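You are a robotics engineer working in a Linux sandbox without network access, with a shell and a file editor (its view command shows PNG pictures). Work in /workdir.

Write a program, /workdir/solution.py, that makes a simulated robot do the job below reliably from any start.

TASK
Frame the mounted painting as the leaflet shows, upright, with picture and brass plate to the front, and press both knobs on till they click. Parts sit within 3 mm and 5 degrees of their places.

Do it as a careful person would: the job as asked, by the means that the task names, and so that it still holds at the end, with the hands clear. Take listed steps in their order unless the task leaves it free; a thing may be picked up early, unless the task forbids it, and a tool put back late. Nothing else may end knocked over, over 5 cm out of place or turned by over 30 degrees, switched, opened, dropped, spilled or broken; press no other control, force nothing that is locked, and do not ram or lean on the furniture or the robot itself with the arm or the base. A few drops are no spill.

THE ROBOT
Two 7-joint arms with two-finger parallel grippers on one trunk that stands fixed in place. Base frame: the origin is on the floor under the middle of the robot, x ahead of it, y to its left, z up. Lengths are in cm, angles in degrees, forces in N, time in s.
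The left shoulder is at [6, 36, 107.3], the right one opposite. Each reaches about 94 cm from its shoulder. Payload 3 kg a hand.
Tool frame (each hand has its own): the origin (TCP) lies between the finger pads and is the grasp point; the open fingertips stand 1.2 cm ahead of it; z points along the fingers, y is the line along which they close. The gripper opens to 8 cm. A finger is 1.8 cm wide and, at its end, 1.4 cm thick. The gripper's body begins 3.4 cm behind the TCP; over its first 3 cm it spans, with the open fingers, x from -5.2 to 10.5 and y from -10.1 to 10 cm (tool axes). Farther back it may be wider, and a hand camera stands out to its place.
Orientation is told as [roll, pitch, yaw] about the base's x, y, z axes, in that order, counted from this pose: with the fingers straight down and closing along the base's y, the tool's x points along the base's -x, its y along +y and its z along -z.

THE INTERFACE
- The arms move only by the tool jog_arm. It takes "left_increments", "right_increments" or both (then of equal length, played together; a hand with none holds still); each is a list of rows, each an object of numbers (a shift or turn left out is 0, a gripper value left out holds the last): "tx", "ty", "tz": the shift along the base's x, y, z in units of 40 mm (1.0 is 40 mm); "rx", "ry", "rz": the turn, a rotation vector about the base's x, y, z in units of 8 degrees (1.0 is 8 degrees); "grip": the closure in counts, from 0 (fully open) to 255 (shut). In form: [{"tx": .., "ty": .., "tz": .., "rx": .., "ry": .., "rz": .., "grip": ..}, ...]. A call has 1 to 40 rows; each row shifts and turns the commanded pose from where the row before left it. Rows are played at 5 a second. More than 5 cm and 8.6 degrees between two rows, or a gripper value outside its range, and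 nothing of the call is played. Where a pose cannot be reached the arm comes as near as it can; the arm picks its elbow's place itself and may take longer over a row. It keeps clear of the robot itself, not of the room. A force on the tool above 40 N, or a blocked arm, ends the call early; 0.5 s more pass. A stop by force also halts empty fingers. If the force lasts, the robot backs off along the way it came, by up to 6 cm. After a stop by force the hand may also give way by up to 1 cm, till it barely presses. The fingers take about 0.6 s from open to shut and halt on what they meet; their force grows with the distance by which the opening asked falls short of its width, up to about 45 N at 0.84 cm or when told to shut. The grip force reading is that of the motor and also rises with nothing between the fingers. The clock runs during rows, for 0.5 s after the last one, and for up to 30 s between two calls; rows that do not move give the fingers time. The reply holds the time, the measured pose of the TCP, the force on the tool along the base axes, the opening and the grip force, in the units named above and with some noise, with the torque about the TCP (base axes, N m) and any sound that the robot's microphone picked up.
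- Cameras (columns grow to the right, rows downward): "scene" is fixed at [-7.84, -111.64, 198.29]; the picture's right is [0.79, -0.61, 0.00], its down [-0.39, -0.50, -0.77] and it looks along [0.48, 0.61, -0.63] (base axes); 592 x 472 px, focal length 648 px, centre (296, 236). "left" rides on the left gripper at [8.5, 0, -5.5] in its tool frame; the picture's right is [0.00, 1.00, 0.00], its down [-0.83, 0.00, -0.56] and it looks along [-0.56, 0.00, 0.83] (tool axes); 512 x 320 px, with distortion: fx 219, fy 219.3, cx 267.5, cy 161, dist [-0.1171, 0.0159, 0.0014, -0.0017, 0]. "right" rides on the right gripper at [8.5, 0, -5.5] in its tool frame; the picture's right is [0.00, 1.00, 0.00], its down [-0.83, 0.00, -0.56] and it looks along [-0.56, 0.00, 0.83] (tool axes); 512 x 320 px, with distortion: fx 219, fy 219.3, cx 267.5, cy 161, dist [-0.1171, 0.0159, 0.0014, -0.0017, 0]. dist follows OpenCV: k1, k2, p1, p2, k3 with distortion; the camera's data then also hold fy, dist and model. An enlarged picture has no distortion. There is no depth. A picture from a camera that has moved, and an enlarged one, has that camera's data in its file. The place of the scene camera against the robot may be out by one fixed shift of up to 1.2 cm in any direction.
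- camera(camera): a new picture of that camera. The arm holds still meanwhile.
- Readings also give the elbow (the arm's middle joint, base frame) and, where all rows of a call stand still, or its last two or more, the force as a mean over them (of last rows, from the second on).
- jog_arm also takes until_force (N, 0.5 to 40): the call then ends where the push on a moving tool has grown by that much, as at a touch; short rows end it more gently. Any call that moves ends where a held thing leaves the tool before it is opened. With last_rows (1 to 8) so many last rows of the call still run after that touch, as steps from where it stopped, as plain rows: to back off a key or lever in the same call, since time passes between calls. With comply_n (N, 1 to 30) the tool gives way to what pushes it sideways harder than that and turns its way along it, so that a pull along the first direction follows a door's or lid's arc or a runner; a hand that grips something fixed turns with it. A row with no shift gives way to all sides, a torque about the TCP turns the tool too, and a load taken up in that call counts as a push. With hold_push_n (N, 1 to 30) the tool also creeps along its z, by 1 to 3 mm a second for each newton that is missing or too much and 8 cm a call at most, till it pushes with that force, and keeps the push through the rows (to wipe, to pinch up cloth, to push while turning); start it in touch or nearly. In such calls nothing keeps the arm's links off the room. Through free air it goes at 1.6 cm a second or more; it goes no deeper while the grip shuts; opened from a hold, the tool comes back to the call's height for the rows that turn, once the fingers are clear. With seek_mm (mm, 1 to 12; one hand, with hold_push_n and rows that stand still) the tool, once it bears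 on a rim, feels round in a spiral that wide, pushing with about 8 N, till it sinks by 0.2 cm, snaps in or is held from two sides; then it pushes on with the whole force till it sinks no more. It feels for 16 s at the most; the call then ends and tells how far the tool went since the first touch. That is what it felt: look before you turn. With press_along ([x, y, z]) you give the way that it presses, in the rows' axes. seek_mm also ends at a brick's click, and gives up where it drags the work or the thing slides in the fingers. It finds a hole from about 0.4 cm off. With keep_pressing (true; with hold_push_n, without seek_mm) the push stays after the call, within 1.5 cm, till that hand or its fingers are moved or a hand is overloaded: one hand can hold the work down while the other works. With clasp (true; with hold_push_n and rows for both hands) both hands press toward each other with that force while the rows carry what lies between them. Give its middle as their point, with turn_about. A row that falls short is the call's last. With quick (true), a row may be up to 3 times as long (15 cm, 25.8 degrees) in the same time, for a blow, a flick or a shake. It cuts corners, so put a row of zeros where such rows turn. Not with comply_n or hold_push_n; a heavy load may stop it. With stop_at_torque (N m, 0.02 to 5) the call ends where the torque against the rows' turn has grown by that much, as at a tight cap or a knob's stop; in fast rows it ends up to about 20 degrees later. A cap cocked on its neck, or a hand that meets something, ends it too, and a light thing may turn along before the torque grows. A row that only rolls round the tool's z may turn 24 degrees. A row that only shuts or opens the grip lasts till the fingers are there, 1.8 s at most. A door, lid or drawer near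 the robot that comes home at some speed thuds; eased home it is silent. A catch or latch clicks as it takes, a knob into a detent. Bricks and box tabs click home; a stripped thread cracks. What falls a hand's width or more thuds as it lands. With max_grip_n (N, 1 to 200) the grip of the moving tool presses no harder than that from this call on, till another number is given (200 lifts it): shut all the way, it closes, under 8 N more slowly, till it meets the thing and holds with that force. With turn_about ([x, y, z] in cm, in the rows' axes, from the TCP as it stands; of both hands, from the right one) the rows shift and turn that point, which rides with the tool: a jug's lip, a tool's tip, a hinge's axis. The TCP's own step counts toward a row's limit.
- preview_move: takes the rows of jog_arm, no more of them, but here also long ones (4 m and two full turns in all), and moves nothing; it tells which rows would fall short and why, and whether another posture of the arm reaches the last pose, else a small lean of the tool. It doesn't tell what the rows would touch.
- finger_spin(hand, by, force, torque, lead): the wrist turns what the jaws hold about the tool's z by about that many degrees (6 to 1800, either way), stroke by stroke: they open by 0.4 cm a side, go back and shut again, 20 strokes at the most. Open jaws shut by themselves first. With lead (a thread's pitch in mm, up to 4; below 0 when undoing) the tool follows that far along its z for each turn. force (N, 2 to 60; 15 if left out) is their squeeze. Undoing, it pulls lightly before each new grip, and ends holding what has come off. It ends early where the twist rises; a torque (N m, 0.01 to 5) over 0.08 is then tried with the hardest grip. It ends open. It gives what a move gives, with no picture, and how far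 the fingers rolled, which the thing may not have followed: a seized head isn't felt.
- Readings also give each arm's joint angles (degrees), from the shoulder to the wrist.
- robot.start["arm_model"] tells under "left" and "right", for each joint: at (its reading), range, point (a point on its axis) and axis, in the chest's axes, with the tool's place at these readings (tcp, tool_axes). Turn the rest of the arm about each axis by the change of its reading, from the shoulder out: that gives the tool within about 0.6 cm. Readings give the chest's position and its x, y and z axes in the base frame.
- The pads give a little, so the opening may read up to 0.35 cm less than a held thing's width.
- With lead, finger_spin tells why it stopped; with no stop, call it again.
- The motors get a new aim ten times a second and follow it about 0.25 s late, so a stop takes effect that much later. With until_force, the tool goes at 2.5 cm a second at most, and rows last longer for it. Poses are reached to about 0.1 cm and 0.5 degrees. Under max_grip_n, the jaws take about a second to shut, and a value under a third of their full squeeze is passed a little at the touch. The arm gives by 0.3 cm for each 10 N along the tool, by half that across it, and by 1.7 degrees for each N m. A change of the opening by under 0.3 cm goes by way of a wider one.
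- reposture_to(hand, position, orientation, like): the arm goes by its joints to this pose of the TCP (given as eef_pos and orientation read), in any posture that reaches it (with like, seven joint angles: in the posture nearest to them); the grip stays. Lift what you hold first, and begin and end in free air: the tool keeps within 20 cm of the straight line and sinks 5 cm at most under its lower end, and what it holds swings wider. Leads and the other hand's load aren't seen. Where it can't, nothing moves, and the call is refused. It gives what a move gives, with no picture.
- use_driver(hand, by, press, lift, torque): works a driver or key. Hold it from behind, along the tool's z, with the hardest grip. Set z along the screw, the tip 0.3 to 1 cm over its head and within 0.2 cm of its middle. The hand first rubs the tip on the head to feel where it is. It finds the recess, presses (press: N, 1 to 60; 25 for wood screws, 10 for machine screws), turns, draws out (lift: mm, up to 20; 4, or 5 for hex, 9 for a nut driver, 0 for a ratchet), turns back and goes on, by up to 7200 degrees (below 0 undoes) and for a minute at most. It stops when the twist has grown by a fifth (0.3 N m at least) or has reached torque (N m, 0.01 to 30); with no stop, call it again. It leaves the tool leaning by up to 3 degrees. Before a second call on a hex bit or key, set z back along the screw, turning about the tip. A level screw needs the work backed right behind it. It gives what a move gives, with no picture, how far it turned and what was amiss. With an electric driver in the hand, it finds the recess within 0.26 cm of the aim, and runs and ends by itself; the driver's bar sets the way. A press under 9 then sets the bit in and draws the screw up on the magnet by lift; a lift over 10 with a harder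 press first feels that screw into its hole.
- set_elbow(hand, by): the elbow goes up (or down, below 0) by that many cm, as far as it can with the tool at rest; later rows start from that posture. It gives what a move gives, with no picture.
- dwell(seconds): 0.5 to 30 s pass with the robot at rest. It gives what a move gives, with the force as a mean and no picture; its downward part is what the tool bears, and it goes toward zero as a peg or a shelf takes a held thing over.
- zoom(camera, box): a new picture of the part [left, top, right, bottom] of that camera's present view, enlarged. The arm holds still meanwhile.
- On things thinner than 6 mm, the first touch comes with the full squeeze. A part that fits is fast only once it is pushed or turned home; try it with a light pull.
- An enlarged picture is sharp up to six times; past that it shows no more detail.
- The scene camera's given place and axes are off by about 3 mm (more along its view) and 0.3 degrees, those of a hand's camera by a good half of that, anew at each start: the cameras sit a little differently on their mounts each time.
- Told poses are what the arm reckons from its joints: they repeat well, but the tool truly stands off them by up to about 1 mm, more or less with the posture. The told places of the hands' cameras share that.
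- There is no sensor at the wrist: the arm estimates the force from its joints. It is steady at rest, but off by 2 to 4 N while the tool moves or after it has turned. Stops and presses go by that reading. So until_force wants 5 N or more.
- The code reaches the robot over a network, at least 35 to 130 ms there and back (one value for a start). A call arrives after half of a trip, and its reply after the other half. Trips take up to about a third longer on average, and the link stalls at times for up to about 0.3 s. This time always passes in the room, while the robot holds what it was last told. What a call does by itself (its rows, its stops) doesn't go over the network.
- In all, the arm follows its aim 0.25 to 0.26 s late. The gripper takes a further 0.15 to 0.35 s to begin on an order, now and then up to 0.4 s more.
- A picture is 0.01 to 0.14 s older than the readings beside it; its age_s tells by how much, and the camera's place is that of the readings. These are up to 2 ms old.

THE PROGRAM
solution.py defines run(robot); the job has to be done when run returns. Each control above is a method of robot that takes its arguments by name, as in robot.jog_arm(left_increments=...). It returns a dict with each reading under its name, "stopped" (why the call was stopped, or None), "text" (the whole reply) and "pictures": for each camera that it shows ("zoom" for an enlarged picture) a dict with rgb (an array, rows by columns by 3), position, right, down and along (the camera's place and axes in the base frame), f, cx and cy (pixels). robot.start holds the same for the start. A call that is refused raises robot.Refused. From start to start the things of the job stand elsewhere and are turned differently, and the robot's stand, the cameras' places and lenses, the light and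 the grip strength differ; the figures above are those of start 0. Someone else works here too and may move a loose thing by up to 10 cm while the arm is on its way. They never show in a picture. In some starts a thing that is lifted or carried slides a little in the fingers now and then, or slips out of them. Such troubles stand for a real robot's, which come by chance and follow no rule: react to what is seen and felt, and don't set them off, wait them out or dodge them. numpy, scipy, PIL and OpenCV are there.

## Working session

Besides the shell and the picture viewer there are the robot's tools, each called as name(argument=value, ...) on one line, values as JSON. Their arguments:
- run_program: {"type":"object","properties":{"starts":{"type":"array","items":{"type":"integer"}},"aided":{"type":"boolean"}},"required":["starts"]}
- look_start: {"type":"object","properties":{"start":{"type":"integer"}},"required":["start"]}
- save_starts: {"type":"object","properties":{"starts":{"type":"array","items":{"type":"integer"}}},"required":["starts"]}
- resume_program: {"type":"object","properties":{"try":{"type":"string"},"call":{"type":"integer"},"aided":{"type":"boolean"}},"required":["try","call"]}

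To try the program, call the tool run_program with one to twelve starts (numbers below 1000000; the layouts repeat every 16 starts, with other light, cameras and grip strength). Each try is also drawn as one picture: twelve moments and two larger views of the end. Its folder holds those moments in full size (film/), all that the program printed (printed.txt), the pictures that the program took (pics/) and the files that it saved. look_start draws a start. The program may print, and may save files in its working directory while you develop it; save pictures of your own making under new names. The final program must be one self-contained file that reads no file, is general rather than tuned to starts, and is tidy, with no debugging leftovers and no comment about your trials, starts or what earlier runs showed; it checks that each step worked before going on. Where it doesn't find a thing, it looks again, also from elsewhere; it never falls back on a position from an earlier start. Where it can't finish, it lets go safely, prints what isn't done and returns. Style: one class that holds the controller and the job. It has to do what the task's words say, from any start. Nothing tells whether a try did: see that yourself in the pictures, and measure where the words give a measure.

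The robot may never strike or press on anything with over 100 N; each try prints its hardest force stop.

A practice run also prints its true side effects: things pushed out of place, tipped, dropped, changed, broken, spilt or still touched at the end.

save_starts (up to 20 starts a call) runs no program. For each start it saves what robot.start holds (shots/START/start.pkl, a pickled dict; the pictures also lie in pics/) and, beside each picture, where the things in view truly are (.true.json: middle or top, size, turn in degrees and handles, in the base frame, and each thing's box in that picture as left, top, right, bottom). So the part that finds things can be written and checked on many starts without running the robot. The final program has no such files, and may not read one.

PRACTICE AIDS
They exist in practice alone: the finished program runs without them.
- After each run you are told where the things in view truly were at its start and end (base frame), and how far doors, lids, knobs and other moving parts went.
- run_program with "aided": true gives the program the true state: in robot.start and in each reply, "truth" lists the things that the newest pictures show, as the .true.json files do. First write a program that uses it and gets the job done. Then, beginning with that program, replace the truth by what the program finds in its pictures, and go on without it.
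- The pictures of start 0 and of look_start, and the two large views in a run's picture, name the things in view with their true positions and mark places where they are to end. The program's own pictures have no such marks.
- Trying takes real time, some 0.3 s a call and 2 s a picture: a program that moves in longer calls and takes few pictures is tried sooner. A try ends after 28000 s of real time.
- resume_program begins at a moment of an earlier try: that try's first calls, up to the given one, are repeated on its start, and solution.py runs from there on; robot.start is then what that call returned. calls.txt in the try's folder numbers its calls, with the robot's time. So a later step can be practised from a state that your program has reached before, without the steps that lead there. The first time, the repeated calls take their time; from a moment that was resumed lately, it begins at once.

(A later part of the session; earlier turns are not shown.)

```bash
cd /workdir && cat dev/ctl.py
```

```text
# ---------------------------------------------------------------- grasps

def top_grasp(height, yaw, lean=0.0):
    """The tool from above in a part's axes; at yaw +-90 the fingers close along the part's x."""
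    return shift(0, 0, height) @ turn(X, lean) @ turn(Z, yaw) @ DOWN


def seating_grasps(kind):
    """Grasps with which a part can be put in its place, each with a penalty."""
    if kind == "knob":
        return [(top_grasp(1.55, yaw), 0.0) for yaw in range(0, 360, 30)]
    if kind == "rail":
        return [(top_grasp(1.5, yaw), 0.0) for yaw in (90, -90)]
    height = POST_HEIGHT - 0.6 if kind == "post" else SHEET_HEIGHT - 1.0
    return [(top_grasp(height, yaw, lean), abs(lean) / 8) for yaw in (90, -90) for lean in (0, 12, -12)]


def side_grasps(kind):
    """Grasps that leave the top of a post or sheet free for the other hand."""
    if kind == "post":
        return [(shift(0, 0, z) @ turn(Z, face) @ top_grasp(0, yaw, 90 + lean) @ shift(0, 0, -0.45),
                 abs(z - 8.5) / 4 + abs(lean) / 25)
                for z in (1.5, 3.5, 5.5, 7, 8.5, 10.5, 12.5) for face in (0, 90, 180, 270)
                for yaw in (90, -90) for lean in (0, 15, -15, 30, -30)]
    if kind in GROOVE_X:
        return [(shift(0, side * (SHEET_WIDTH / 2 - 1.4), 0) @ top_grasp(z, yaw, -side * lean), abs(z - 9) / 8)
                for side in (1, -1) for z in (6, 9, 12, 15) for yaw in (90, -90) for lean in (30, 45, 60, 75, 90)]
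    return []


def grasp_width(kind, grasp):
    return 2.2 if kind == "knob" else 2 * float(np.abs(grasp[:3, 1]) @ SHAPES[kind].boxes[0][1])


REST = {hand: placed(46, 40 * SIDE[hand], 120) @ DOWN for hand in HANDS}
JOINT_LEVER = np.radians([75, 75, 45, 55, 25, 35, 15])
ON_TABLE = np.array([0.5, 0.5, 0.05, 0.1, 0.1, 4])
BETWEEN_PADS = np.array([0.5, 0.08, 0.5, 0.6, 4, 0.6])
ARM_SLACK = (0.06, 0.06, 0.0)


class Framer:
    """Controls the robot and does the job. A step that goes wrong raises RuntimeError."""

    def __init__(self, robot):
        self.robot, self.reading = robot, robot.start
        self.chain = {hand: arm_chain(robot.start, hand) for hand in HANDS}
        self.lens = {hand: robot.start["pictures"][hand] for hand in HANDS}
        self.camera_error = {hand: np.eye(4) for hand in HANDS}
        self.focal_scale = dict.fromkeys(HANDS, 1.0)
        self.table_low, self.table_high = np.array([54.0, -95, 70]), np.array([125.0, 43, 75])
        self.parts, self.unknown = [], []
        self.random = np.random.default_rng(0)
        self.clicked = False

    # ------------------------------------------------------------ state

    def send(self, control, **arguments):
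        reply = getattr(self.robot, control)(**arguments)
        if "left_eef_pos" in reply:
            self.reading = reply
            self.clicked |= "click" in reply["text"].lower()
            for part in self.parts:
                if part.holder:
                    part.pose = self.tool(part.holder) @ part.in_hand
        return reply

    def tool(self, hand):
        return tool_pose(self.reading[f"{hand}_eef_pos"], self.reading[f"{hand}_orientation"])

    def angles(self, hand):
        return np.array(self.reading[f"{hand}_joint angles"])

    def opening(self, hand):
        return self.reading[f"{hand}_grip_width"]

    def load(self, hand):
        return next((part for part in self.parts if part.holder == hand), None)

    def all_of(self, *kinds):
        return [part for part in self.parts if part.kind in kinds]

    def but(self, group):
        return [part for part in self.parts if not any(part is member for member in group)]

    @property
    def plinth(self):
        return self.all_of("plinth")[0]

    @property
    def frame(self):
        return [self.plinth] + [part for part in self.parts if part.seat is not None]

    def hand_boxes(self, hand, opening=None, loaded=True):
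        """The boxes of a hand, and of what it holds, in the tool's axes."""
        boxes = PALM + finger_boxes(self.opening(hand) if opening is None else opening)
        part = self.load(hand)
        return boxes + moved(part.in_hand, SHAPES[part.kind].boxes) if part and loaded else boxes

    def whole_arm(self, hand, angles=None, opening=None):
        angles = self.angles(hand) if angles is None else angles
        poses, halves = arm_boxes(self.chain[hand], angles, self.hand_boxes(hand, opening, loaded=False))
        return list(zip(poses[0], halves))

    def obstacles(self, hand, ignore=(), other_arm=True):
        parts = [part for part in self.but(ignore) if part.holder != hand]
        fixed = [box(self.table_low, self.table_high)] + PEDESTAL + self.unknown
        return fixed + boxes_of(parts) + (self.whole_arm(OTHER[hand]) if other_arm else [])

    def check_loads(self):
        for hand in HANDS:
            part = self.load(hand)
            if part and self.opening(hand) < 0.3 * grasp_width(part.kind, inverse(part.in_hand)):
                part.holder = None
                raise RuntimeError(f"the {part.kind} slipped out of the {hand} hand")

    # ------------------------------------------------------------ planning

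    def plans(self, hand, routes, carried, obstacles, penalty=None, margin=0.15, most=120):
        """The routes (lists of tool poses) that the arm can follow freely, the cheapest first."""
        routes, chain = np.array(routes), self.chain[hand]
        if not len(routes):
            return []
        penalty = np.zeros(len(routes)) if penalty is None else np.array(penalty, float)
        wrist = routes[:, :, :3, 3] - 20.7 * routes[:, :, :3, 2] - chain.points[0]
        index = np.nonzero(np.linalg.norm(wrist, axis=-1).max(1) < 81)[0]
        index = index[np.argsort(penalty[index], kind="stable")]
        free = []
        for first in range(0, len(index), most):
            batch = index[first:first + most]
            room = box_clearance(routes[batch].reshape(-1, 4, 4), carried, obstacles)
            free += list(batch[room.reshape(len(batch), -1).min(1) > margin])
            if len(free) >= most:
                break
        if not free:
            return []
        seeds = [self.angles(hand)] + [np.r_[EASY_POSTURE[:6], roll] for roll in (-140, -45, 50)]
        index = np.repeat(free, len(seeds))
        angles, steps = np.tile(seeds, (len(free), 1)), []
        for k in range(routes.shape[1]):
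            angles, reached = solve_postures(chain, routes[index, k], angles, *((10, 0.0) if k else ()))
            index, angles, steps = index[reached], angles[reached], [s[reached] for s in steps + [angles]]
            if not len(index):
                return []
        steps = np.stack(steps, 1)
        poses, halves = arm_boxes(chain, steps.reshape(-1, 7), carried)
        links = len(chain.links)
        room = np.minimum(clearance(poses[:, :links], halves[:links], obstacles) - 0.5,
                          clearance(poses[:, links:links + len(PALM)], halves[links:links + len(PALM)], obstacles))
        room = room.reshape(len(index), -1).min(1)
        travel = np.abs(steps[:, -1] - self.angles(hand)).max(1) / 300
        cost = penalty[index] + posture_cost(chain, steps).max(1) + 1.2 * np.maximum(1.5 - room, 0) + travel
        found = {}
        for i in np.argsort(cost):
            if room[i] > margin:
                found.setdefault(index[i], SimpleNamespace(hand=hand, index=index[i], route=routes[index[i]],
                                                           angles=steps[i], cost=cost[i]))
        return list(found.values())

    def joint_path(self, hand, goal):
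        """Postures from the present one to the goal, joined by free straight lines."""
        chain, start = self.chain[hand], self.angles(hand)
        carried, obstacles, part = self.hand_boxes(hand), self.obstacles(hand), self.load(hand)

        def room(angles):
            poses, halves = arm_boxes(chain, angles, carried)
            least = clearance(poses, halves, obstacles, 3.0)
            if part:
                least = np.minimum(least, poses[:, -len(SHAPES[part.kind].boxes), 0, 3] - self.table_low[0])
            return least

        ends = np.minimum(room(np.array([start, goal])), 2.0) - 0.15

        def is_free(a, b):
            line = np.linspace(a, b, int(np.abs(b - a) @ JOINT_LEVER / 2) + 2)
            need = np.minimum(ends[0] + 0.05 * np.abs(line - start) @ JOINT_LEVER,
                              ends[1] + 0.05 * np.abs(line - goal) @ JOINT_LEVER)
            return (room(line) >= np.minimum(need, 1.8)).all()

        if is_free(start, goal):
            return [goal]
        for spread in (1.0, 1.5, 2.5):
            lifts = np.array([shift(dx, 0, dz) for dx in (0, -5, -12) for dz in (4, 10, 17, 25)])
            tools = forward(chain, [start, goal])[:, 6] @ chain.tool
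            raised = solve_postures(chain, (lifts @ tools[:, None]).reshape(-1, 4, 4),
                                    np.repeat([start, goal], len(lifts), 0), 15, 0.0)[0].reshape(2, -1, 7)
            share = self.random.uniform(0, 1, (120, 1))
            mixed = (raised[0, self.random.integers(len(lifts), size=120)] * share
                     + raised[1, self.random.integers(len(lifts), size=120)] * (1 - share))
            mixed += spread * self.random.normal(0, [7, 7, 7, 7, 14, 14, 20], (120, 7))
            nodes = np.clip(np.concatenate([*raised, mixed]), chain.limits[:, 0] + 9, chain.limits[:, 1] - 9)
            nodes = np.concatenate([[start, goal], nodes[room(nodes) > 1.0]])
            length = np.linalg.norm((nodes[:, None] - nodes) * JOINT_LEVER, axis=-1) + 8
            checked = set()
            for _ in range(250):
                before = shortest_path(length, indices=0, return_predecessors=True)[1]
                if before[1] < 0:
                    break
                path = [1]
                while path[0]:
                    path.insert(0, before[path[0]])
                for a, b in zip(path, path[1:]):
                    if (a, b) not in checked and not is_free(nodes[a], nodes[b]):
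                        length[a, b] = length[b, a] = 0
                        break
                    checked.add((a, b))
                else:
                    return list(nodes[path[1:]])
        raise RuntimeError(f"the {hand} arm finds no free way")

    # ------------------------------------------------------------ moving

    def travel(self, hand, goal):
        """Brings an arm through free air into a posture."""
        chain, start = self.chain[hand], self.angles(hand)
        if np.abs(goal - start).max() < 1:
            return
        for corner in self.joint_path(hand, goal):
            pieces = int((np.abs(corner - start) / [40, 30, 40, 40, 60, 50, 90]).max()) + 1
            for angles in np.linspace(start, corner, pieces + 1)[1:]:
                way = forward(chain, np.linspace(self.angles(hand), angles, 5)[1:])[:, 6] @ chain.tool
                turns = Rotation.from_matrix((way[-1] @ inverse(DOWN))[:3, :3]).as_euler("xyz", degrees=True)
                try:
                    reply = self.send("reposture_to", hand=hand, position=way[-1][:3, 3].tolist(),
                                      orientation=turns.tolist(), like=angles.tolist())
                except self.robot.Refused:
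                    reply = self.glide(hand, *way)
                self.check_loads()
                if reply["stopped"] or distance(self.tool(hand), way[-1])[0] > 1.0:
                    raise RuntimeError(f"the {hand} arm was stopped on its way")
            start = corner

    def glide(self, hand, *poses, step=2.0, hold=0, **options):
        """Moves the tool along straight lines through the poses."""
        rows, here = [], self.tool(hand)
        for pose in poses:
            offset, spin = difference(here, pose)
            count = int(max(np.linalg.norm(offset) / step, np.linalg.norm(spin) / min(3 * step, 7))) + 1
            values = np.r_[offset / 4, spin / 8] / count
            rows += [dict(zip(("tx", "ty", "tz", "rx", "ry", "rz"), values.tolist()))] * count
            here = pose
        rows += [{"tx": 0.0}] * hold
        for first in range(0, len(rows), 40):
            reply = self.send("jog_arm", **{f"{hand}_increments": rows[first:first + 40]}, **options)
            if reply["stopped"]:
                break
        self.check_loads()
        return reply

    def nudge(self, hand, offset, **options):
        return self.glide(hand, shift(np.array(offset, float)) @ self.tool(hand), **options)

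    def set_opening(self, hand, width):
        if width == 0 or abs(width - self.opening(hand)) > 0.3:
            self.send("jog_arm", **{f"{hand}_increments": [{"grip": int(round(255 * (1 - min(width, 8) / 8)))}]})

    def settle(self, hand, goal, tip, tolerance=0.035):
        """Moves the tool to the goal, and works off the joints' play at a point in the tool's axes."""
        self.glide(hand, goal, step=1.0, hold=1)
        if distance(self.tool(hand), goal)[1] > 0.45:
            self.glide(hand, goal, hold=1)
        for _ in range(6):
            miss = (apply(goal, tip) - apply(self.tool(hand), tip)) * [1, 1, 0]
            if np.abs(miss).max() < tolerance:
                break
            self.nudge(hand, 0.7 * miss, hold=1)

    def rest(self, hand):
        if self.load(hand) is None and distance(self.tool(hand), REST[hand])[0] > 2:
            self.travel(hand, solve_postures(self.chain[hand], REST[hand][None], [np.r_[EASY_POSTURE[:6], 0]])[0][0])

    # ------------------------------------------------------------ looking

    def look_at(self, hand, points, toward, reach, spread=20.0, subject=(), stay=False):
        """Brings a hand's camera where it sees the points from about the given direction."""
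        centre, toward = points.mean(0), unit(np.array(toward, float))
        across = unit(np.cross(toward, X if abs(toward[0]) < 0.7 else Z))
        blocking = boxes_of([p for p in self.but(subject) if p.kind != "pane"]) + self.whole_arm(OTHER[hand])
        poses, penalty = [], []
        for off, around in [(0, 0)] + list(itertools.product((spread / 2, spread), range(0, 360, 60))):
            way = apply(turn(toward, around) @ turn(across, off), toward)
            for scale in (1.0, 1.25):
                eye = shift(centre + way * reach * scale)
                sideways = unit(np.cross(way, np.cross(across, way)))
                eye[:3, :3] = np.c_[sideways, np.cross(-way, sideways), -way]
                unseen = hidden(eye[:3, 3], points, blocking).mean()
                for roll in range(0, 360, 30):
                    camera = eye @ turn(Z, roll) @ turn(X, -11)
                    local = apply(inverse(camera), points)
                    spot = local[:, :2] / np.maximum(local[:, 2:], 0.1)
                    outside = ((np.abs(spot[:, 0]) > 1.1) | (spot[:, 1] < -0.72) | (spot[:, 1] > 0.25)).mean()
                    poses.append(camera @ inverse(CAMERA))
                    penalty.append(off / spread + 3 * (scale - 1) + 6 * unseen + 4 * outside)
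< truncated lines 296-475 >
... grasps, opening, extra=(), penalty=0.0):
        taker = OTHER[part.holder]
        routes = [[pose @ grasp @ shift(0, 0, -back) for back in (0, 3, 6.5)] for pose in poses for grasp, _ in grasps]
        penalty = (np.reshape(penalty, (-1, 1)) + [grasp[1] for grasp in grasps]).ravel()
        obstacles = self.obstacles(taker, [part], other_arm=False) + list(extra)
        return self.plans(taker, routes, self.hand_boxes(taker, opening), obstacles, penalty, most=200)

    def meet(self, part, grasps, middle, is_post):
        """Holds a part out over the table so that the other hand can take it."""
        giver, taker = part.holder, OTHER[part.holder]
        opening = grasp_width(part.kind, grasps[0][0]) + 2.5
        for count in (400, 1200):
            poses, penalty = [], []
            for _ in range(count):
                x, y, z = self.random.uniform((62, -16, 88), (76, 16, 114))
                lean, pitch, yaw = self.random.uniform((-10, -25, -40), (85, 25, 40))
                spin = 90 * self.random.integers(4) if is_post else 0
                poses.append(placed(x, y, z, yaw) @ turn(X, -lean * SIDE[taker]) @ turn(Y, pitch)
                             @ turn(Z, spin) @ shift(-middle))
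                penalty.append((z - 88) / 30 + max(0, 68 - x) / 8)
            tools = np.array(poses) @ inverse(part.in_hand)
            obstacles = self.obstacles(giver, other_arm=False)
            giving = self.plans(giver, np.stack([tools @ shift(0, 0, -5), tools], 1), self.hand_boxes(giver),
                                obstacles, penalty, margin=2.0, most=count // 2)[:60]
            taking = self.taking_plans(part, [poses[plan.index] for plan in giving], grasps, opening,
                                       penalty=[plan.cost for plan in giving]) if giving else []
            for take in taking:
                give = giving[take.index // len(grasps)]
                arms = self.whole_arm(giver, give.angles[0], 5) + self.whole_arm(giver, give.angles[1])
                if clearance(*arm_boxes(self.chain[taker], take.angles, self.hand_boxes(taker, opening)), arms).min() > 1.2:
                    self.rest(taker)
                    self.travel(giver, give.angles[-1])
                    return
        raise RuntimeError(f"the hands find no way to pass the {part.kind}")

    # ------------------------------------------------------------ making room

    def free_grasps(self, part):
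        grasps = side_grasps(part.kind) if part.kind == "post" else seating_grasps(part.kind)
        return dict.fromkeys(HANDS, grasps)

    def park(self, part, keep_clear):
        """Lays a part down on a free patch of the table, outside the given boxes."""
        if part.holder is None:
            home = part.pose
            self.pick(part, self.free_grasps(part))
        else:
            home = self.lying_pose(part)
        hand, centre = part.holder, (home @ SHAPES[part.kind].boxes[0][0])[:3, 3] * [1, 1, 0]
        spots = list(itertools.product(np.arange(58, 84, 2.0), np.arange(-64, 38, 2.0), (0, 20, -20, 45, -45, 90, -90)))
        poses = np.array([placed(x, y, 0, yaw) for x, y, yaw in spots]) @ shift(-centre) @ home
        corners = corners_of(SHAPES[part.kind].boxes) @ poses[:, :3, :3].transpose(0, 2, 1) + poses[:, None, :3, 3]
        inside = ((corners[..., :2] > self.table_low[:2] + 2.5) & (corners[..., :2] < self.table_high[:2] - 2.5)).all((1, 2))
        room = box_clearance(poses, SHAPES[part.kind].boxes, boxes_of(self.but([part])) + keep_clear)
        good = np.nonzero(inside & (room > 1.5))[0]
        spots = np.array(spots)[good]
        penalty = np.linalg.norm(spots[:, :2] - centre[:2], axis=1) / 25 + np.abs(spots[:, 2]) / 120
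        penalty += np.maximum(4 - room[good], 0) / 2
        tools = poses[good] @ inverse(part.in_hand)
        found = self.plans(hand, np.stack([tools, shift(0, 0, 5) @ tools], 1),
                           self.hand_boxes(hand, self.opening(hand) + 1.6, loaded=False),
                           self.obstacles(hand) + keep_clear, penalty)
        if not found:
            raise RuntimeError(f"there is no room for the {part.kind}")
        self.travel(hand, found[0].angles[-1])
        self.glide(hand, shift(0, 0, 1.5) @ found[0].route[0])
        self.nudge(hand, -1.7 * Z, step=0.3, until_force=6)
        self.let_go(hand, back=6.5)
        part.pose = poses[good[found[0].index]]
        self.refind(part, [self.photo(hand, corners_of(boxes_of([part])), 2.5)])

    def workplace(self):
        """Where the plinth is to stand: in reach of both hands and clear of the sheets."""
        height = self.plinth.pose[2, 3]
        places = [placed(x, y, height) for x in (62, 63, 64, 65) for y in range(-16, 2)]
        stands = boxes_of(self.all_of("block", "leaflet", *GROOVE_X))
        room = [box_clearance([between(self.plinth.pose, place, s) for s in np.linspace(0.3, 1, 8)],
                              SHAPES["plinth"].boxes, stands).min() for place in places]
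        cost = [abs(p[0, 3] - 64) * 0.3 + abs(p[1, 3] + 6) * 0.3 + 2 * max(0, 2 - r) for p, r in zip(places, room)]
        return places[int(np.argmin(cost))]

    def place_plinth(self):
        """Clears the way, and slides the plinth under two fingertips to where both hands reach it."""
        plinth, place = self.plinth, self.workplace()
        way = [b for s in np.linspace(0, 1, 9) for b in moved(between(plinth.pose, place, s), SHAPES["plinth"].boxes)]
        frame = moved(place, [box((-5, -11, -2), (5, 11, 23))])
        for part in self.all_of("rail", "knob", "post"):
            near_frame = box_clearance([part.pose], SHAPES[part.kind].boxes, frame)[0] < (0.5 if part.kind == "post" else 3)
            if part.holder or near_frame or box_clearance([part.pose], SHAPES[part.kind].boxes, way)[0] < 0.8:
                self.park(part, way + frame)
        if distance(plinth.pose, place)[0] < 1.5 and distance(plinth.pose, place)[1] < 4:
            return
        presses = [shift(x, 0, 1.2 + 0.016 * lean) @ turn(Y, -lean) @ turn(Z, yaw) @ DOWN
                   for x in (0, -1.5) for lean in (0, 12, 24) for yaw in (0, 180)]
        routes = [[shift(0, 0, 6) @ place @ press] + [between(plinth.pose, place, s) @ press for s in (1, 0.66, 0.33, 0)]
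                  + [shift(0, 0, 7) @ plinth.pose @ press] for press in presses]
        found = [plan for hand in HANDS for plan in self.plans(
            hand, routes, self.hand_boxes(hand, 8), self.obstacles(hand, [plinth], other_arm=False),
            [abs(press[0, 3]) / 3 + abs(press[0, 2]) for press in presses])]
        if not found:
            raise RuntimeError("no hand can get at the plinth")
        plan = min(found, key=lambda plan: plan.cost)
        hand, press = plan.hand, presses[plan.index]
        self.rest(OTHER[hand])
        self.set_opening(hand, 8)
        self.travel(hand, plan.angles[-1])
        self.refind(plinth, [self.photo(hand)])
        self.glide(hand, shift(0, 0, 1) @ plinth.pose @ press)
        self.nudge(hand, -1.5 * Z, step=0.25, until_force=6)
        self.nudge(hand, (0, 0, 0), hold=4, hold_push_n=12)
        touch = inverse(plinth.pose) @ self.tool(hand)
        self.glide(hand, *[between(plinth.pose, place, s) @ touch for s in (0.33, 0.66, 1)], step=0.7, hold_push_n=12)
        plinth.pose = self.tool(hand) @ inverse(touch)
        plinth.pose = placed(*plinth.pose[:2, 3], place[2, 3], yaw_of(plinth.pose))
        self.nudge(hand, 7 * Z)
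        self.refind(plinth, [self.photo(hand)], 2.5)

    # ------------------------------------------------------------ putting together

    def seats(self, part):
        """The places still open for a part, as poses in the plinth's axes."""
        if part.kind in GROOVE_X:
            return [shift(GROOVE_X[part.kind], 0, 0)]
        if part.kind == "rail":
            return [placed(0, 0, POST_HEIGHT, yaw) for yaw in (0, 180)]
        taken = [other.seat[1, 3] for other in self.all_of(part.kind) if other.seat is not None]
        sides = [y for y in (SOCKET_Y, -SOCKET_Y) if y not in taken]
        if part.kind == "post":
            return [placed(0, y, 0, 180 * (y > 0)) for y in sides]
        return [placed(0, y, POST_HEIGHT + RAIL_HEIGHT, yaw) for y in sides for yaw in range(0, 360, 30)]

    @staticmethod
    def stroke(part, grasp):
        """Heights over its seat at which a part begins to go in, and at which the hand lets it go."""
        if part.kind not in GROOVE_X:
            return {"post": TENON, "rail": DOWEL, "knob": DOWEL - RAIL_HEIGHT}[part.kind], 0.0
        fingertips = corners_of(moved(grasp, finger_boxes(1.5)))[:, 2].min()
        return POST_HEIGHT, max(0.0, SHEET_HEIGHT + 0.35 - fingertips)

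    def seating_plans(self, part, hand, grasps):
        """How a hand that holds the part with one of the grasps could put it in its place."""
        options, routes = [], []
        for (grasp, penalty), seat in itertools.product(grasps, self.seats(part)):
            entry, release = self.stroke(part, grasp)
            tool = seat @ grasp
            if abs(tool[0, 1]) > 0.96 and tool[2, 2] < -0.85 and release < 4.0:
                options.append((grasp, seat, penalty))
                heights = (release, (release + entry) / 2, entry + 3)
                routes.append([self.plinth.pose @ shift(0, 0, height) @ tool for height in heights])
        carried = self.hand_boxes(hand, grasp_width(part.kind, grasps[0][0]) + 1.2, loaded=False)
        found = self.plans(hand, routes, carried, self.obstacles(hand, [part], other_arm=False),
                           [option[2] for option in options], margin=0.05)
        for plan in found:
            plan.grasp, plan.seat, _ = options[plan.index]
        return found

    def fetch(self, part):
        """Gets a part into a hand that can seat it, and returns that hand's plan."""
        proper = {hand: [(plan.grasp, plan.cost) for plan in self.seating_plans(part, hand, seating_grasps(part.kind))]
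                  for hand in HANDS}
        if part.holder is None:
            self.pick(part, {hand: proper[hand] + [(grasp, penalty + (4 if proper[OTHER[hand]] else 9))
                                                   for grasp, penalty in side_grasps(part.kind)] for hand in HANDS})
        for _ in range(3):
            found = self.seating_plans(part, part.holder, [(inverse(part.in_hand), 0.0)])
            if found:
                return found[0]
            self.hand_over(part, proper[OTHER[part.holder]] or side_grasps(part.kind))
        raise RuntimeError(f"no hand can bring the {part.kind} to its place")

    def sight(self, part, seat, entry, wide):
        """Measures a part that hangs over its place together with the frame, with both cameras."""
        hand, frame = part.holder, self.frame
        width = {"post": 3.5, "knob": 2.5}.get(part.kind, 8.5)
        above = {"post": 16 if wide else 7, "rail": 2, "knob": 3}.get(part.kind, 16 if wide else 6)
        place = self.plinth.pose @ shift(seat[:3, 3] + Z * (entry if part.kind != "post" else 0))
        points = apply(place, corners_of([box((-1.6, -width, -4), (1.6, width, above + 2))]))
        views = [self.photo(OTHER[hand], points)]
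        if wide:
            self.inspect_load(part, views)
        views.append(self.photo(hand, apply(place, corners_of([box((-3, -width, -2), (3, width, 4))]))))
        tool = self.tool(hand)
        standing = np.array([0.2, 0.2, 0.05, 0.1, 0.1, 1])
        matches = self.measure(views, [([part], tool, BETWEEN_PADS), (frame, self.plinth.pose, standing)], ARM_SLACK)[0]
        part.in_hand = inverse(tool) @ part.pose
        if matches[1][0] < 0.4:
            raise RuntimeError("the frame is not where it was")
        if matches[0][0] < 0.3:
            raise RuntimeError(f"the {part.kind} can't be made out in the {hand} hand")

    def install(self, part):
        """Fetches a part, lines it up over its place and lowers it home."""
        plan = self.fetch(part)
        hand, helper, seat = plan.hand, OTHER[plan.hand], plan.seat
        entry, _ = self.stroke(part, plan.grasp)
        self.rest(helper)
        self.travel(hand, plan.angles[-1])
        place = self.plinth.pose @ shift(seat[:3, 3] + Z * entry)
        width = 7 if part.kind not in ("post", "knob") else 2
        self.look_at(helper, apply(place, corners_of([box((-1, -width, -2), (1, width, 7))])),
                     apply(placed(0, 0, 0, yaw_of(self.plinth.pose)), (-1, 0.2 * SIDE[helper], 0.6)), 26, 16, [part] + self.frame)
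        foot = np.array([0, 0, -TENON if part.kind == "post" else 0.0])

        def hover(height):
            goal = self.plinth.pose @ shift(0, 0, entry + height) @ seat @ inverse(part.in_hand)
            self.settle(hand, goal, apply(part.in_hand, foot))

        def height():
            return apply(inverse(self.plinth.pose @ seat), apply(part.pose, foot))[2] - foot[2]

        self.sight(part, seat, entry, wide=True)
        for attempt in range(5):
            hover(0.5)
            self.sight(part, seat, entry, wide=False)
            hover(0.2)
            self.nudge(hand, -(height() - entry + 0.6) * Z, step=0.1, until_force=6)
            if height() < entry - 0.4:
                break
            self.nudge(hand, 0.5 * Z)
        else:
            raise RuntimeError(f"the {part.kind} won't go in")
        release = self.stroke(part, inverse(part.in_hand))[1]
        if part.kind in GROOVE_X:
            self.nudge(hand, -(height() - release) * Z, step=0.5, until_force=8)
        else:
            self.nudge(hand, -(height() + 0.9) * Z, step=0.15, until_force=22)
        self.let_go(hand, 1.2)
        part.seat, part.pose = seat, self.plinth.pose @ seat
        self.measure([self.photo(helper, corners_of(boxes_of(self.frame)))], [(self.frame, self.plinth.pose, ON_TABLE)])

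    def run(self):
        self.survey()
        self.place_plinth()
        self.calibrate()
        for kind in ("post", "board", "painting", "mount", "pane", "rail", "knob"):
            for part in sorted(self.all_of(kind), key=lambda part: -part.pose[1, 3]):
                self.install(part)
        for hand in HANDS:
            self.rest(hand)

    def survey_views(self):
        views = []
        self.unknown = [box((53, -90, 70), (130, 50, 99)), box((95, -90, 70), (130, 50, 110))]
        for hand, eye, target in SURVEY:
            toward = np.array(eye, float) - target
            self.look_at(hand, np.array([target], float), toward, np.linalg.norm(toward), 8)
            views.append(self.photo(hand))
            if eye == [entry[1] for entry in SURVEY if entry[0] == hand][-1]:
                self.rest(hand)
        self.unknown = []
        return views


SURVEY = [("left", (64, 4, 120), (74, 2, 75)), ("left", (50, 26, 118), (76, 14, 75)),
          ("right", (52, -12, 118), (76, -16, 75)), ("right", (68, -32, 120), (76, -34, 75)),
          ("right", (48, -54, 118), (76, -44, 75))]


def run(robot):
    Framer(robot).run()
```

```bash
cd /workdir && cat dev/dbg.py dev/build.sh dev/tl.py dev/tl2.py mont.py; ls runs shots/0 shots/0/pics
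```

```text
import pickle, time, traceback, warnings
warnings.filterwarnings('ignore')
np.set_printoptions(precision=2, suppress=True, linewidth=200)
TN={'frame plinth':'plinth','grooved post':'post','clear pane':'pane','window mount':'mount','mounted painting':'painting','backing board':'board','top rail':'rail','brass knob':'knob','slotted block':'block','framing leaflet':'leaflet'}
class Dbg(Framer):
    n=0; nm=0; truth=None
    def log(s,*a): print(f"[{s.n} {s.reading['time']:.0f}s]",*a,flush=True)
    def send(s,control,**a):
        try: r=Framer.send(s,control,**a)
        except s.robot.Refused as e:
            s.log('REFUSED',control,e); raise
        s.n+=1
        ex=[l for l in r['text'].split('\n') if not l.startswith(('left_','right_','time','chest','left joints','right joints','stops so far'))]
        if control in('jog_arm','reposture_to','dwell'):
            h=a.get('hand') or ('left' if 'left_increments' in a else 'right')
            if ex or 'until_force' in a or 'hold_push_n' in a: s.log('   ',control[:3],h,{k:v for k,v in a.items() if k in('until_force','hold_push_n')},r[h+'_eef_pos'],'F',r[h+'_force'],'w',r[h+'_grip_width'],[e[:110] for e in ex])
            if control=='reposture_to' and np.abs(s.angles(h)-a['like']).max()>6: s.log('POSTURE off',s.angles(h),np.array(a['like']))
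        if control=='zoom' and 'truth' in r:
            s.truth=s.truth or {}
            for t in r['truth']: s.truth[(TN.get(t['name']),)+tuple(t['centre'])]=(s.n,t)
            s.last_truth=r['truth']
        return r
    def measure(s,views,bodies,camera_slack=(0,0,0),**o):
        pre=pickle.dumps(([SimpleNamespace(**{k:v for k,v in vars(w).items() if k!='lab'}) for w in views],bodies,s.but([p for b in bodies for p in b[0]]),camera_slack,o))
        old=[b[0][0].pose for b in bodies]
        res=Framer.measure(s,views,bodies,camera_slack,**o); s.nm+=1
        name=f'm{s.n:04d}_{s.nm:03d}_{bodies[0][0][0].kind}'
        open(name+'.pkl','wb').write(pre)
        allp=s.parts; ims=[]
        for w in views:
            im=w.rgb[:,:,::-1].copy()
            for k,b in enumerate(bodies):
                P,_,_=edge_points(w,b[0],s.but(b[0]),12.)
                for u in project(w,P): cv2.circle(im,(int(u[0]*8),int(u[1]*8)),6,[(255,0,255),(255,255,0),(0,255,255),(255,0,0)][k%4],-1,cv2.LINE_AA,3)
            ims.append(im)
        cv2.imwrite(name+'.jpg',np.hstack(ims) if len(ims)<4 else np.vstack([np.hstack((ims+[ims[0]*0]*2)[i:i+3]) for i in range(0,len(ims),3)]),[1,92])
        s.log('  fit',name,[(b[0][0].kind,round(float(m[0]),2),m[1],np.r_[difference(o_,b[0][0].pose)]) for b,m,o_ in zip(bodies[:3],res[0],old)],{k:np.r_[v[:3],np.degrees(v[3:6]),v[6]*100] for k,v in res[1].items()} if camera_slack[0]>0.1 else '')
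        return res
    def take_hold(s,hand,part,grasp):
        Framer.take_hold(s,hand,part,grasp); g=inverse(part.in_hand)
        s.log('hold',hand,part.kind,'at',g[:3,3],'z',g[:3,2],'w',s.opening(hand),'tool',s.tool(hand)[:3,3],'q',s.angles(hand).round())
    def settle(s,hand,goal,tip,**k):
        n=s.n; Framer.settle(s,hand,goal,tip,**k)
        s.log('  settled',s.n-n,'miss',apply(s.tool(hand),tip)-apply(goal,tip),difference(goal,s.tool(hand))[1])
    def save(s,tag):
        pickle.dump({k:v for k,v in vars(s).items() if k not in('robot','reading')},open(f'state_{tag}.pkl','wb')); s.log('STATE',tag,'cpu',round(time.process_time()))
    def install(s,part):
        s.save(f'{s.n}'); s.log('=== install',part.kind); Framer.install(s,part)
    def park(s,part,k):
        s.log('=== park',part.kind,middle_of(part)); Framer.park(s,part,k); s.log('parked',middle_of(part))
    def survey(s):
        views=s.survey_views()
        pickle.dump(([SimpleNamespace(**{k:v for k,v in vars(w).items() if k!='lab'}) for w in views],s.truth),open(f'survey_{s.n}.pkl','wb'))
        for (kind,*c),(n,t) in s.truth.items():
            if kind is None: continue
            P=placed(*c,t['yaw']+90)
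            P=P@{'plinth':shift(0,0,1.2),'post':turn(Y,90)@turn(Z,180)@shift(0,0,-9.2),'rail':shift(0,0,-.7),'knob':shift(0,0,-1.1),'block':shift(0,0,-1.3),'leaflet':shift(-7,0,-13.3)@turn(Y,25)}.get(kind,shift(0,0,-8.9))
            s.parts.append(new_part(kind,P))
        for p in s.all_of(*GROOVE_X):
            p.block=min(s.all_of('block'),key=lambda b:np.linalg.norm(b.pose[:2,3]-p.pose[:2,3]))
        s.log([(p.kind,middle_of(p)) for p in s.parts])
def run(robot):
    d=Dbg(robot)
    try: d.run()
    except Exception: d.log(traceback.format_exc())
cd /workdir/dev; cat geo.py ctl.py $1 $2 > ../solution.py; python3 -m py_compile ../solution.py
import json,sys,numpy as np,cv2
from base0 import *
np.set_printoptions(precision=3,suppress=True,linewidth=160)
def load(f):
    d=json.load(open(f.replace('.png','.json')))
    d={k:(np.array(v,float) if isinstance(v,list) else v) for k,v in d.items()}
    d['rgb']=cv2.imread(f)[:,:,::-1].copy(); return d
def ray(p,uv):
    uv=np.atleast_2d(np.array(uv,float))
    return (uv[:,:1]-p['cx'])/p['f']*p['right']+(uv[:,1:]-p['cy'])/p['f']*p['down']+p['along']
def onplane(p,uv,P,n=(0,0,1)):
    if np.isscalar(P): P=np.array([0,0,P])
    d=ray(p,uv); n=np.array(n,float); return p['position']+d*(((P-p['position'])@n)/(d@n))[:,None]
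import json,sys,pickle,numpy as np,cv2
np.set_printoptions(precision=3,suppress=True,linewidth=160)
from base0 import proj
from tl import load
import itertools
def drawboxes(im,pic,boxes,col=(255,255,0),sc=1):
    for P,h in boxes:
        c=np.array(list(itertools.product((-1,1),repeat=3)))*h; c=c@P[:3,:3].T+P[:3,3]
        if ((c-pic['position'])@pic['along']).min()<1: continue
        u=(proj(pic,c)*sc).astype(int)
        for i in range(8):
            for b in (1,2,4):
                if not i&b: cv2.line(im,tuple(u[i]),tuple(u[i|b]),col,1,cv2.LINE_AA)
def overlay(view,groups,others,sc=1.5):
    import geo
    im=cv2.resize(view.rgb[:,:,::-1],None,fx=sc,fy=sc,interpolation=cv2.INTER_CUBIC)
    allp=[p for g in groups for p in g]+others
    for k,g in enumerate(groups):
        P,D,n=geo.edge_points(view,g,[p for p in allp if not any(p is m for m in g)])
        for u in (geo.project(view,P)+0.5)*sc-0.5: cv2.circle(im,(int(u[0]*8),int(u[1]*8)),8,[(255,0,255),(255,255,0),(0,255,255),(255,0,0)][k%4],-1,cv2.LINE_AA,3)
    return im
import sys,cv2,numpy as np
# usage: mont.py out cols scale files...
out,cols,sc=sys.argv[1],int(sys.argv[2]),float(sys.argv[3])
ims=[cv2.imread(f) for f in sys.argv[4:]]
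ims=[cv2.resize(i,None,fx=sc,fy=sc,interpolation=cv2.INTER_CUBIC if sc>1 else cv2.INTER_AREA) for i in ims]
h=max(i.shape[0] for i in ims);w=max(i.shape[1] for i in ims)
rows=(len(ims)+cols-1)//cols
M=np.zeros((rows*h,cols*w,3),np.uint8)
for k,i in enumerate(ims):
    r,c=divmod(k,cols);M[r*h:r*h+i.shape[0],c*w:c*w+i.shape[1]]=i
    cv2.putText(M,'/'.join(sys.argv[4+k].split('/')[-3:]).replace('pics/','')[-30:],(c*w+3,r*h+12),0,0.4,(0,255,255),1)
cv2.imwrite(out,M)
runs:
002_start1
003_start1
004_start4
005_start9
006_start5
007_start5
008_start5

shots/0:
pics
start.pkl

shots/0/pics:
000_left.json
000_left.png
000_left.true.json
000_right.json
000_right.png
000_right.true.json
000_scene.json
000_scene.png
000_scene.true.json
```

```bash
cd /workdir && sed -n 294,480p dev/ctl.py
```

```text
                    poses.append(camera @ inverse(CAMERA))
                    penalty.append(off / spread + 3 * (scale - 1) + 6 * unseen + 4 * outside)
        found = self.plans(hand, np.array(poses)[:, None], self.hand_boxes(hand, 8), self.obstacles(hand),
                           penalty, margin=2.0, most=150)
        if not found:
            raise RuntimeError(f"the {hand} camera finds no place to look from")
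        self.travel(hand, found[0].angles[0])
        self.set_opening(hand, 8)

    def photo(self, hand, points=None, border=1.0):
        """An enlarged picture of the points, or of all that the hand's camera sees."""
        lens = self.lens[hand]
        size = np.array(lens["rgb"].shape[1::-1], float)
        low, high = np.zeros(2), size
        if points is not None:
            local = apply(inverse(self.tool(hand) @ CAMERA), points)
            local[:, 2] = np.maximum(local[:, 2], 0.6 * np.linalg.norm(local[:, :2], axis=1))
            matrix = np.array([[lens["f"], 0, lens["cx"]], [0, lens["f"], lens["cy"]], [0, 0, 1]])
            pixels = cv2.projectPoints(local, np.zeros(3), np.zeros(3), matrix, np.array(lens["dist"], float))[0][:, 0]
            pad = border * lens["f"] / local[:, 2:]
            low, high = np.clip((pixels - pad).min(0), 0, size), np.clip((pixels + pad).max(0), 0, size)
            half = np.maximum((high - low) / 2, size / 12)
            middle = np.clip((low + high) / 2, half, size - half)
            low, high = middle - half, middle + half
        reply = self.send("zoom", camera=hand, box=np.r_[low, high].round().astype(int).tolist())
        robot = moved(self.tool(hand), finger_boxes(self.opening(hand)) + PALM[:2]) + self.whole_arm(OTHER[hand])
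        return make_view(hand, reply["pictures"]["zoom"], robot, self.camera_error[hand], self.focal_scale[hand])

    def measure(self, views, bodies, camera_slack=(0, 0, 0), **options):
        return fit(views, bodies, self.but([part for body in bodies for part in body[0]]), camera_slack, **options)

    def group_of(self, part):
        """The parts that stand or lie together with this one."""
        return self.frame if part is self.plinth else [part] + ([part.block] if part.block else [])

    def refind(self, part, views, reach=1.5):
        """Updates where a part on the table is; raises if the pictures don't show it near there."""
        group = self.group_of(part)
        spot = shift(middle_of(part))
        swing = 0 if part.kind == "knob" else 9
        search(views, group, self.but(group), plane_motions(spot, reach, 0.25, swing, 1.5), 0.15)
        share, count = self.measure(views, [(group, shift(middle_of(part)), ON_TABLE)])[0][0]
        if share < 0.45 or count < 12:
            raise RuntimeError(f"the {part.kind} is not where it was")

    def calibrate(self):
        """Finds how the hands' cameras really sit, from pictures of the plinth from several sides."""
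        views, points = [], corners_of(boxes_of([self.plinth]))
        for hand in HANDS:
            self.rest(OTHER[hand])
            for toward, reach in (((-0.7, 0, 1), 22), ((0.1, 0.8 * SIDE[hand], 1), 26), ((0.25, 0, 1), 34)):
                self.look_at(hand, points, toward, reach, 12, [self.plinth])
                views.append(self.photo(hand, points))
        slack = np.array([0.5, 0.5, 0.2, 0.03, 0.03, 2])
        matches, changes = self.measure(views, [([self.plinth], self.plinth.pose, slack)], (0.3, 0.25, 0.003),
                                        reaches=(16, 12, 9, 6, 4, 3, 2.5, 2.5))
        if matches[0][0] < 0.6:
            raise RuntimeError("the pictures of the plinth don't agree")
        for hand, change in changes.items():
            self.camera_error[hand] = self.camera_error[hand] @ small_motion(change)
            self.focal_scale[hand] *= 1 + change[6]

    def inspect_load(self, part, views, wide=True):
        """Measures how a held part sits between the fingers, and where the frame stands if it shows."""
        tool = self.tool(part.holder)
        if wide:
            pads = tool @ turn(X, 90)
            search(views, [part], self.but([part]), plane_motions(pads, 1.8, 0.3, 21, 1.0), 0.2)
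        match = self.measure(views, [([part], tool, BETWEEN_PADS)])[0][0]
        part.in_hand = inverse(tool) @ part.pose
        return match

    # ------------------------------------------------------------ taking and giving

    def close_on(self, hand, part, grasp):
        """Shuts the fingers on a part and tells whether they hold something of its width."""
        self.set_opening(hand, 0)
        width = grasp_width(part.kind, grasp)
        return max(0.3 * width, width - 0.45) < self.opening(hand) < width + 0.25

    def take_hold(self, hand, part, grasp):
        """Notes that the hand holds the part, which the flat pads have squared and centred."""
        actual = inverse(part.pose) @ self.tool(hand)
        axis = np.round(grasp[:3, 1]) if part.kind != "knob" else actual[:3, 1]
        actual[:3, :3] = Rotation.align_vectors([axis], [actual[:3, 1]])[0].as_matrix() @ actual[:3, :3]
        actual[:3, 3] -= axis * (axis @ (actual[:3, 3] - grasp[:3, 3]))
        part.holder, part.in_hand = hand, inverse(actual)
        before, part.pose = part.pose, self.tool(hand) @ part.in_hand
        if part.block:
            part.block.pose, part.block = part.pose @ inverse(before) @ part.block.pose, None

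    def pick(self, part, choices):
        """Takes a part from the table. choices: for each hand, its grasps with their penalties."""
        is_sheet = part.kind in GROOVE_X
        back, lift = (4.5, 4.0) if is_sheet else (6.5, 5.0)
        found = []
        for hand, grasps in choices.items():
            grasps = [(grasp, twist, penalty + abs(twist) / 10) for grasp, penalty in grasps
                      for twist in ((0, 8, -8, 15, -15, 22, -22) if is_sheet else (0,))
                      if abs((part.pose @ grasp)[2, 1]) < 0.2 and (part.pose @ grasp)[2, 2] < 0.05]
            for width in {round(grasp_width(part.kind, g[0]), 1) for g in grasps}:
                alike = [g for g in grasps if round(grasp_width(part.kind, g[0]), 1) == width]
                tools = [self.twisted(part.pose @ grasp, twist) for grasp, twist, _ in alike]
                routes = [[shift(0, 0, lift) @ t, t, t @ shift(0, 0, -back / 2), t @ shift(0, 0, -back)] for t in tools]
                for spare in (3.0,) if is_sheet else (2.0, 1.0):
                    obstacles = self.obstacles(hand, [part] if is_sheet else [], other_arm=False)
                    for plan in self.plans(hand, routes, self.hand_boxes(hand, width + spare), obstacles,
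                                           [g[2] + 0.8 * (spare < 2) for g in alike])[:1]:
                        found.append((plan.cost, plan, alike[plan.index], width + spare))
        if not found:
            raise RuntimeError(f"no hand can get at the {part.kind}")
        _, plan, (grasp, twist, _), opening = min(found, key=lambda entry: entry[0])
        hand = plan.hand
        self.rest(OTHER[hand])
        self.set_opening(hand, opening)
        self.travel(hand, plan.angles[-1])
        self.refind(part, [self.photo(hand, corners_of(boxes_of(self.group_of(part))), 2.5)])
        goal = self.twisted(part.pose @ grasp, twist)
        self.glide(hand, goal @ shift(0, 0, -3.2))
        if self.glide(hand, goal, step=0.5, until_force=9)["stopped"]:
            self.glide(hand, goal @ shift(0, 0, -back))
            raise RuntimeError(f"the fingers met something on their way to the {part.kind}")
        if not self.close_on(hand, part, grasp):
            self.set_opening(hand, opening)
            self.glide(hand, goal @ shift(0, 0, -back))
            raise RuntimeError(f"the fingers missed the {part.kind}")
        self.take_hold(hand, part, grasp)
        self.nudge(hand, Z * lift, step=1.0)

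    @staticmethod
    def twisted(tool, degrees):
        """The tool pose turned about the upright through its grasp point."""
        return shift(tool[:3, 3]) @ turn(Z, degrees) @ shift(-tool[:3, 3]) @ tool

    def let_go(self, hand, spare=1.6, back=5.0):
        part = self.load(hand)
        if part:
            part.holder = None
        self.set_opening(hand, self.opening(hand) + spare)
        self.glide(hand, self.tool(hand) @ shift(0, 0, -back))

    def hand_over(self, part, grasps):
        """Passes a held part to the other hand, which takes it with one of the grasps."""
        giver, taker = part.holder, OTHER[part.holder]
        is_post = part.kind == "post"
        middle = SHAPES[part.kind].boxes[0][0][:3, 3]
        for _ in range(3):
            self.meet(part, grasps, middle, is_post)
            before = part.in_hand
            facing = self.tool(giver)[:3, 1]
            facing = facing * np.sign(facing @ (self.chain[taker].points[0] - middle_of(part)))
            points = corners_of(boxes_of([part]))
            self.look_at(taker, points, facing + 0.6 * Z + 0.3 * SIDE[taker] * Y, 28, 35, [part])
            share, count = self.inspect_load(part, [self.photo(taker, points, 3.0)])
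            if share > 0.4 and count > 20:
                break
            part.in_hand = before
        else:
            raise RuntimeError(f"the {part.kind} can't be made out in the {giver} hand")
        opening = grasp_width(part.kind, grasps[0][0]) + 2.5
        found = self.taking_plans(part, [part.pose], grasps, opening, self.whole_arm(giver))
        if not found:
            self.rest(taker)
            self.meet(part, grasps, middle, is_post)
            found = self.taking_plans(part, [part.pose], grasps, opening, self.whole_arm(giver))
        if not found:
            raise RuntimeError(f"the {taker} hand can't get at the {part.kind}")
        grasp = grasps[found[0].index][0]
        self.set_opening(taker, opening)
        self.travel(taker, found[0].angles[-1])
        self.inspect_load(part, [self.photo(taker, corners_of(boxes_of([part])), 1.5)], wide=False)
        goal = part.pose @ grasp
        self.glide(taker, goal @ shift(0, 0, -3.0))
        blocked = self.glide(taker, goal, step=0.5, until_force=9)["stopped"]
        if blocked or not self.close_on(taker, part, grasp):
            self.set_opening(taker, opening)
            self.glide(taker, goal @ shift(0, 0, -6))
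            raise RuntimeError(f"the {taker} hand missed the {part.kind}")
        self.take_hold(taker, part, grasp)
        self.let_go(giver, 2.5)

    def taking_plans(self, part, poses, grasps, opening, extra=(), penalty=0.0):
        taker = OTHER[part.holder]
        routes = [[pose @ grasp @ shift(0, 0, -back) for back in (0, 3, 6.5)] for pose in poses for grasp, _ in grasps]
        penalty = (np.reshape(penalty, (-1, 1)) + [grasp[1] for grasp in grasps]).ravel()
        obstacles = self.obstacles(taker, [part], other_arm=False) + list(extra)
        return self.plans(taker, routes, self.hand_boxes(taker, opening), obstacles, penalty, most=200)
```

View /workdir/start0/pics/000_scene.png

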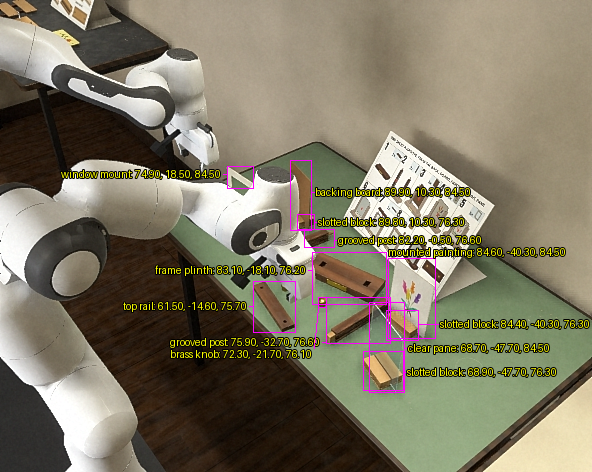

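```bash
cd /workdir && sh dev/build.sh dbg.py
```

```text
(no output)
```

run_program(starts=[9], aided=true)

```text
start 9: the program ran to its end; ended at 146 s after 100 calls; force stops 0; side effects: fr post1 is still touched; picture: runs/009_start9/film.png
truly, at the start (base frame, cm): frame plinth middle [77.6, -15.4, 76.2], turned -85.0 degrees; grooved post middle [67.5, 1.0, 76.6], turned -97.0 degrees; grooved post middle [75.2, -29.8, 76.6], turned -91.0 degrees; clear pane middle [70.4, -48.6, 84.5], turned -53.0 degrees; window mount middle [69.0, 19.4, 84.5], turned -75.0 degrees; mounted painting middle [83.3, -44.0, 84.5], turned -122.0 degrees; backing board middle [87.5, 7.1, 84.5], turned -95.0 degrees; top rail middle [59.9, -22.8, 75.7], turned -88.0 degrees; brass knob middle [65.5, -11.2, 76.1], turned -83.0 degrees; brass knob middle [65.8, -23.3, 76.1], turned -106.0 degrees; slotted block middle [68.9, 19.4, 76.3], turned -75.0 degrees; slotted block middle [70.6, -48.5, 76.3], turned -53.0 degrees; slotted block middle [83.2, -43.9, 76.3], turned -122.0 degrees
truly, at the end (base frame, cm): frame plinth middle [64.7, -6.1, 76.2], turned -91.0 degrees; grooved post middle [64.3, -62.3, 76.6], turned -142.0 degrees; grooved post middle [75.2, -30.0, 81.5], turned -91.0 degrees; clear pane middle [70.4, -48.6, 84.5], turned -53.0 degrees; window mount middle [69.0, 19.4, 84.5], turned -75.0 degrees; mounted painting middle [83.3, -44.0, 84.5], turned -122.0 degrees; backing board middle [87.5, 7.1, 84.5], turned -95.0 degrees; top rail middle [59.9, -28.5, 75.7], turned -88.0 degrees; brass knob middle [58.0, -45.9, 76.1], turned -129.0 degrees; brass knob middle [65.8, -23.3, 76.1], turned -106.0 degrees; slotted block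 middle [83.2, -43.9, 76.3], turned -122.0 degrees; slotted block middle [70.6, -48.5, 76.3], turned -53.0 degrees; framing leaflet middle [107.4, -7.5, 88.3], turned -86.0 degrees; slotted block middle [87.4, 7.1, 76.3], turned -95.0 degrees
 0.3] w 2.0 ['stopped in row 6 (right hand): the force on the tool changed by as much as was asked; the commanded pose now l']
[60 84s]   fit m0060_006_knob [('knob', 0.62, 42, array([-0.05, -0.  ,  0.01, -0.  , -0.  , -0.36]))] 
[60 84s] parked [ 57.95 -46.    76.11]
[65 91s]   fit m0065_007_plinth [('plinth', 0.92, 143, array([ 0.  , -0.11,  0.09, -0.02,  0.01,  0.06]))] 
[67 95s]     jog right {'until_force': 6} [77.61, -15.41, 78.6] F [0.5, 1.2, 0.6] w 7.99 ['stopped in row 7 (right hand): the force on the tool changed by as much as was asked; the commanded pose now l']
[68 97s]     jog right {'hold_push_n': 12} [77.65, -15.39, 78.6] F [-4.5, -0.8, 12.5] w 7.99 []
[69 102s]     jog right {'hold_push_n': 12} [64.54, -6.04, 78.61] F [7.5, -2.6, 12.1] w 7.99 []
[71 104s]   fit m0071_008_plinth [('plinth', 0.9, 144, array([-0.1 , -0.09,  0.1 ,  0.  ,  0.01,  0.09]))] 
[93 135s]   fit m0093_009_plinth [('plinth', 0.98, 1321, array([-0.01,  0.04, -0.21, -0.03, -0.01, -0.12]))] {'left': array([ 0.09, -0.06, -0.13,  0.01, -0.01,  0.03,  0.2 ]), 'right': array([ 0.13, -0.11,  0.13, -0.01, -0.27,  0.02,  0.08])}
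[93 135s] STATE 93 cpu 8
[93 135s] === install post
[96 139s]   fit m0096_010_post [('post', 0.98, 85, array([ 0.01, -0.06, -0.02,  0.  , -0.02, -0.14]))] 
[98 142s]     jog right {'until_force': 9} [74.48, -29.85, 77.03] F [0.3, 0.6, -0.3] w 4.21 []
[99 144s] hold right post at [ 0.46 -0.    8.47] z [-1.  0. -0.] w 2.16 tool [ 74.48 -29.85  77.04] q [  -5.   49.   11.   92.  -13.   40. -166.]
[100 146s] Traceback (most recent call last):
  File "solution.py", line 1311, in run
    try: d.run()
         ~~~~~^^
  File "solution.py", line 1222, in run
    self.install(part)
    ~~~~~~~~~~~~^^^^^^
  File "solution.py", line 1295, in install
    s.save(f'{s.n}'); s.log('=== install',part.kind); Framer.install(s,part)
                                                      ~~~~~~~~~~~~~~^^^^^^^^
  File "solution.py", line 1178, in install
    plan = self.fetch(part)
  File "solution.py", line 1153, in fetch
    self.hand_over(part, proper[OTHER[part.holder]] or side_grasps(part.kind))
    ~~~~~~~~~~~~~~^^^^^^^^^^^^^^^^^^^^^^^^^^^^^^^^^^^^^^^^^^^^^^^^^^^^^^^^^^^^
  File "solution.py", line 952, in hand_over
    self.meet(part, grasps, middle, is_post)
    ~~~~~~~~~^^^^^^^^^^^^^^^^^^^^^^^^^^^^^^^
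  File "solution.py", line 1019, in meet
    raise RuntimeError(f"the hands find no way to pass the {part.kind}")
RuntimeError: the hands find no way to pass the post
```

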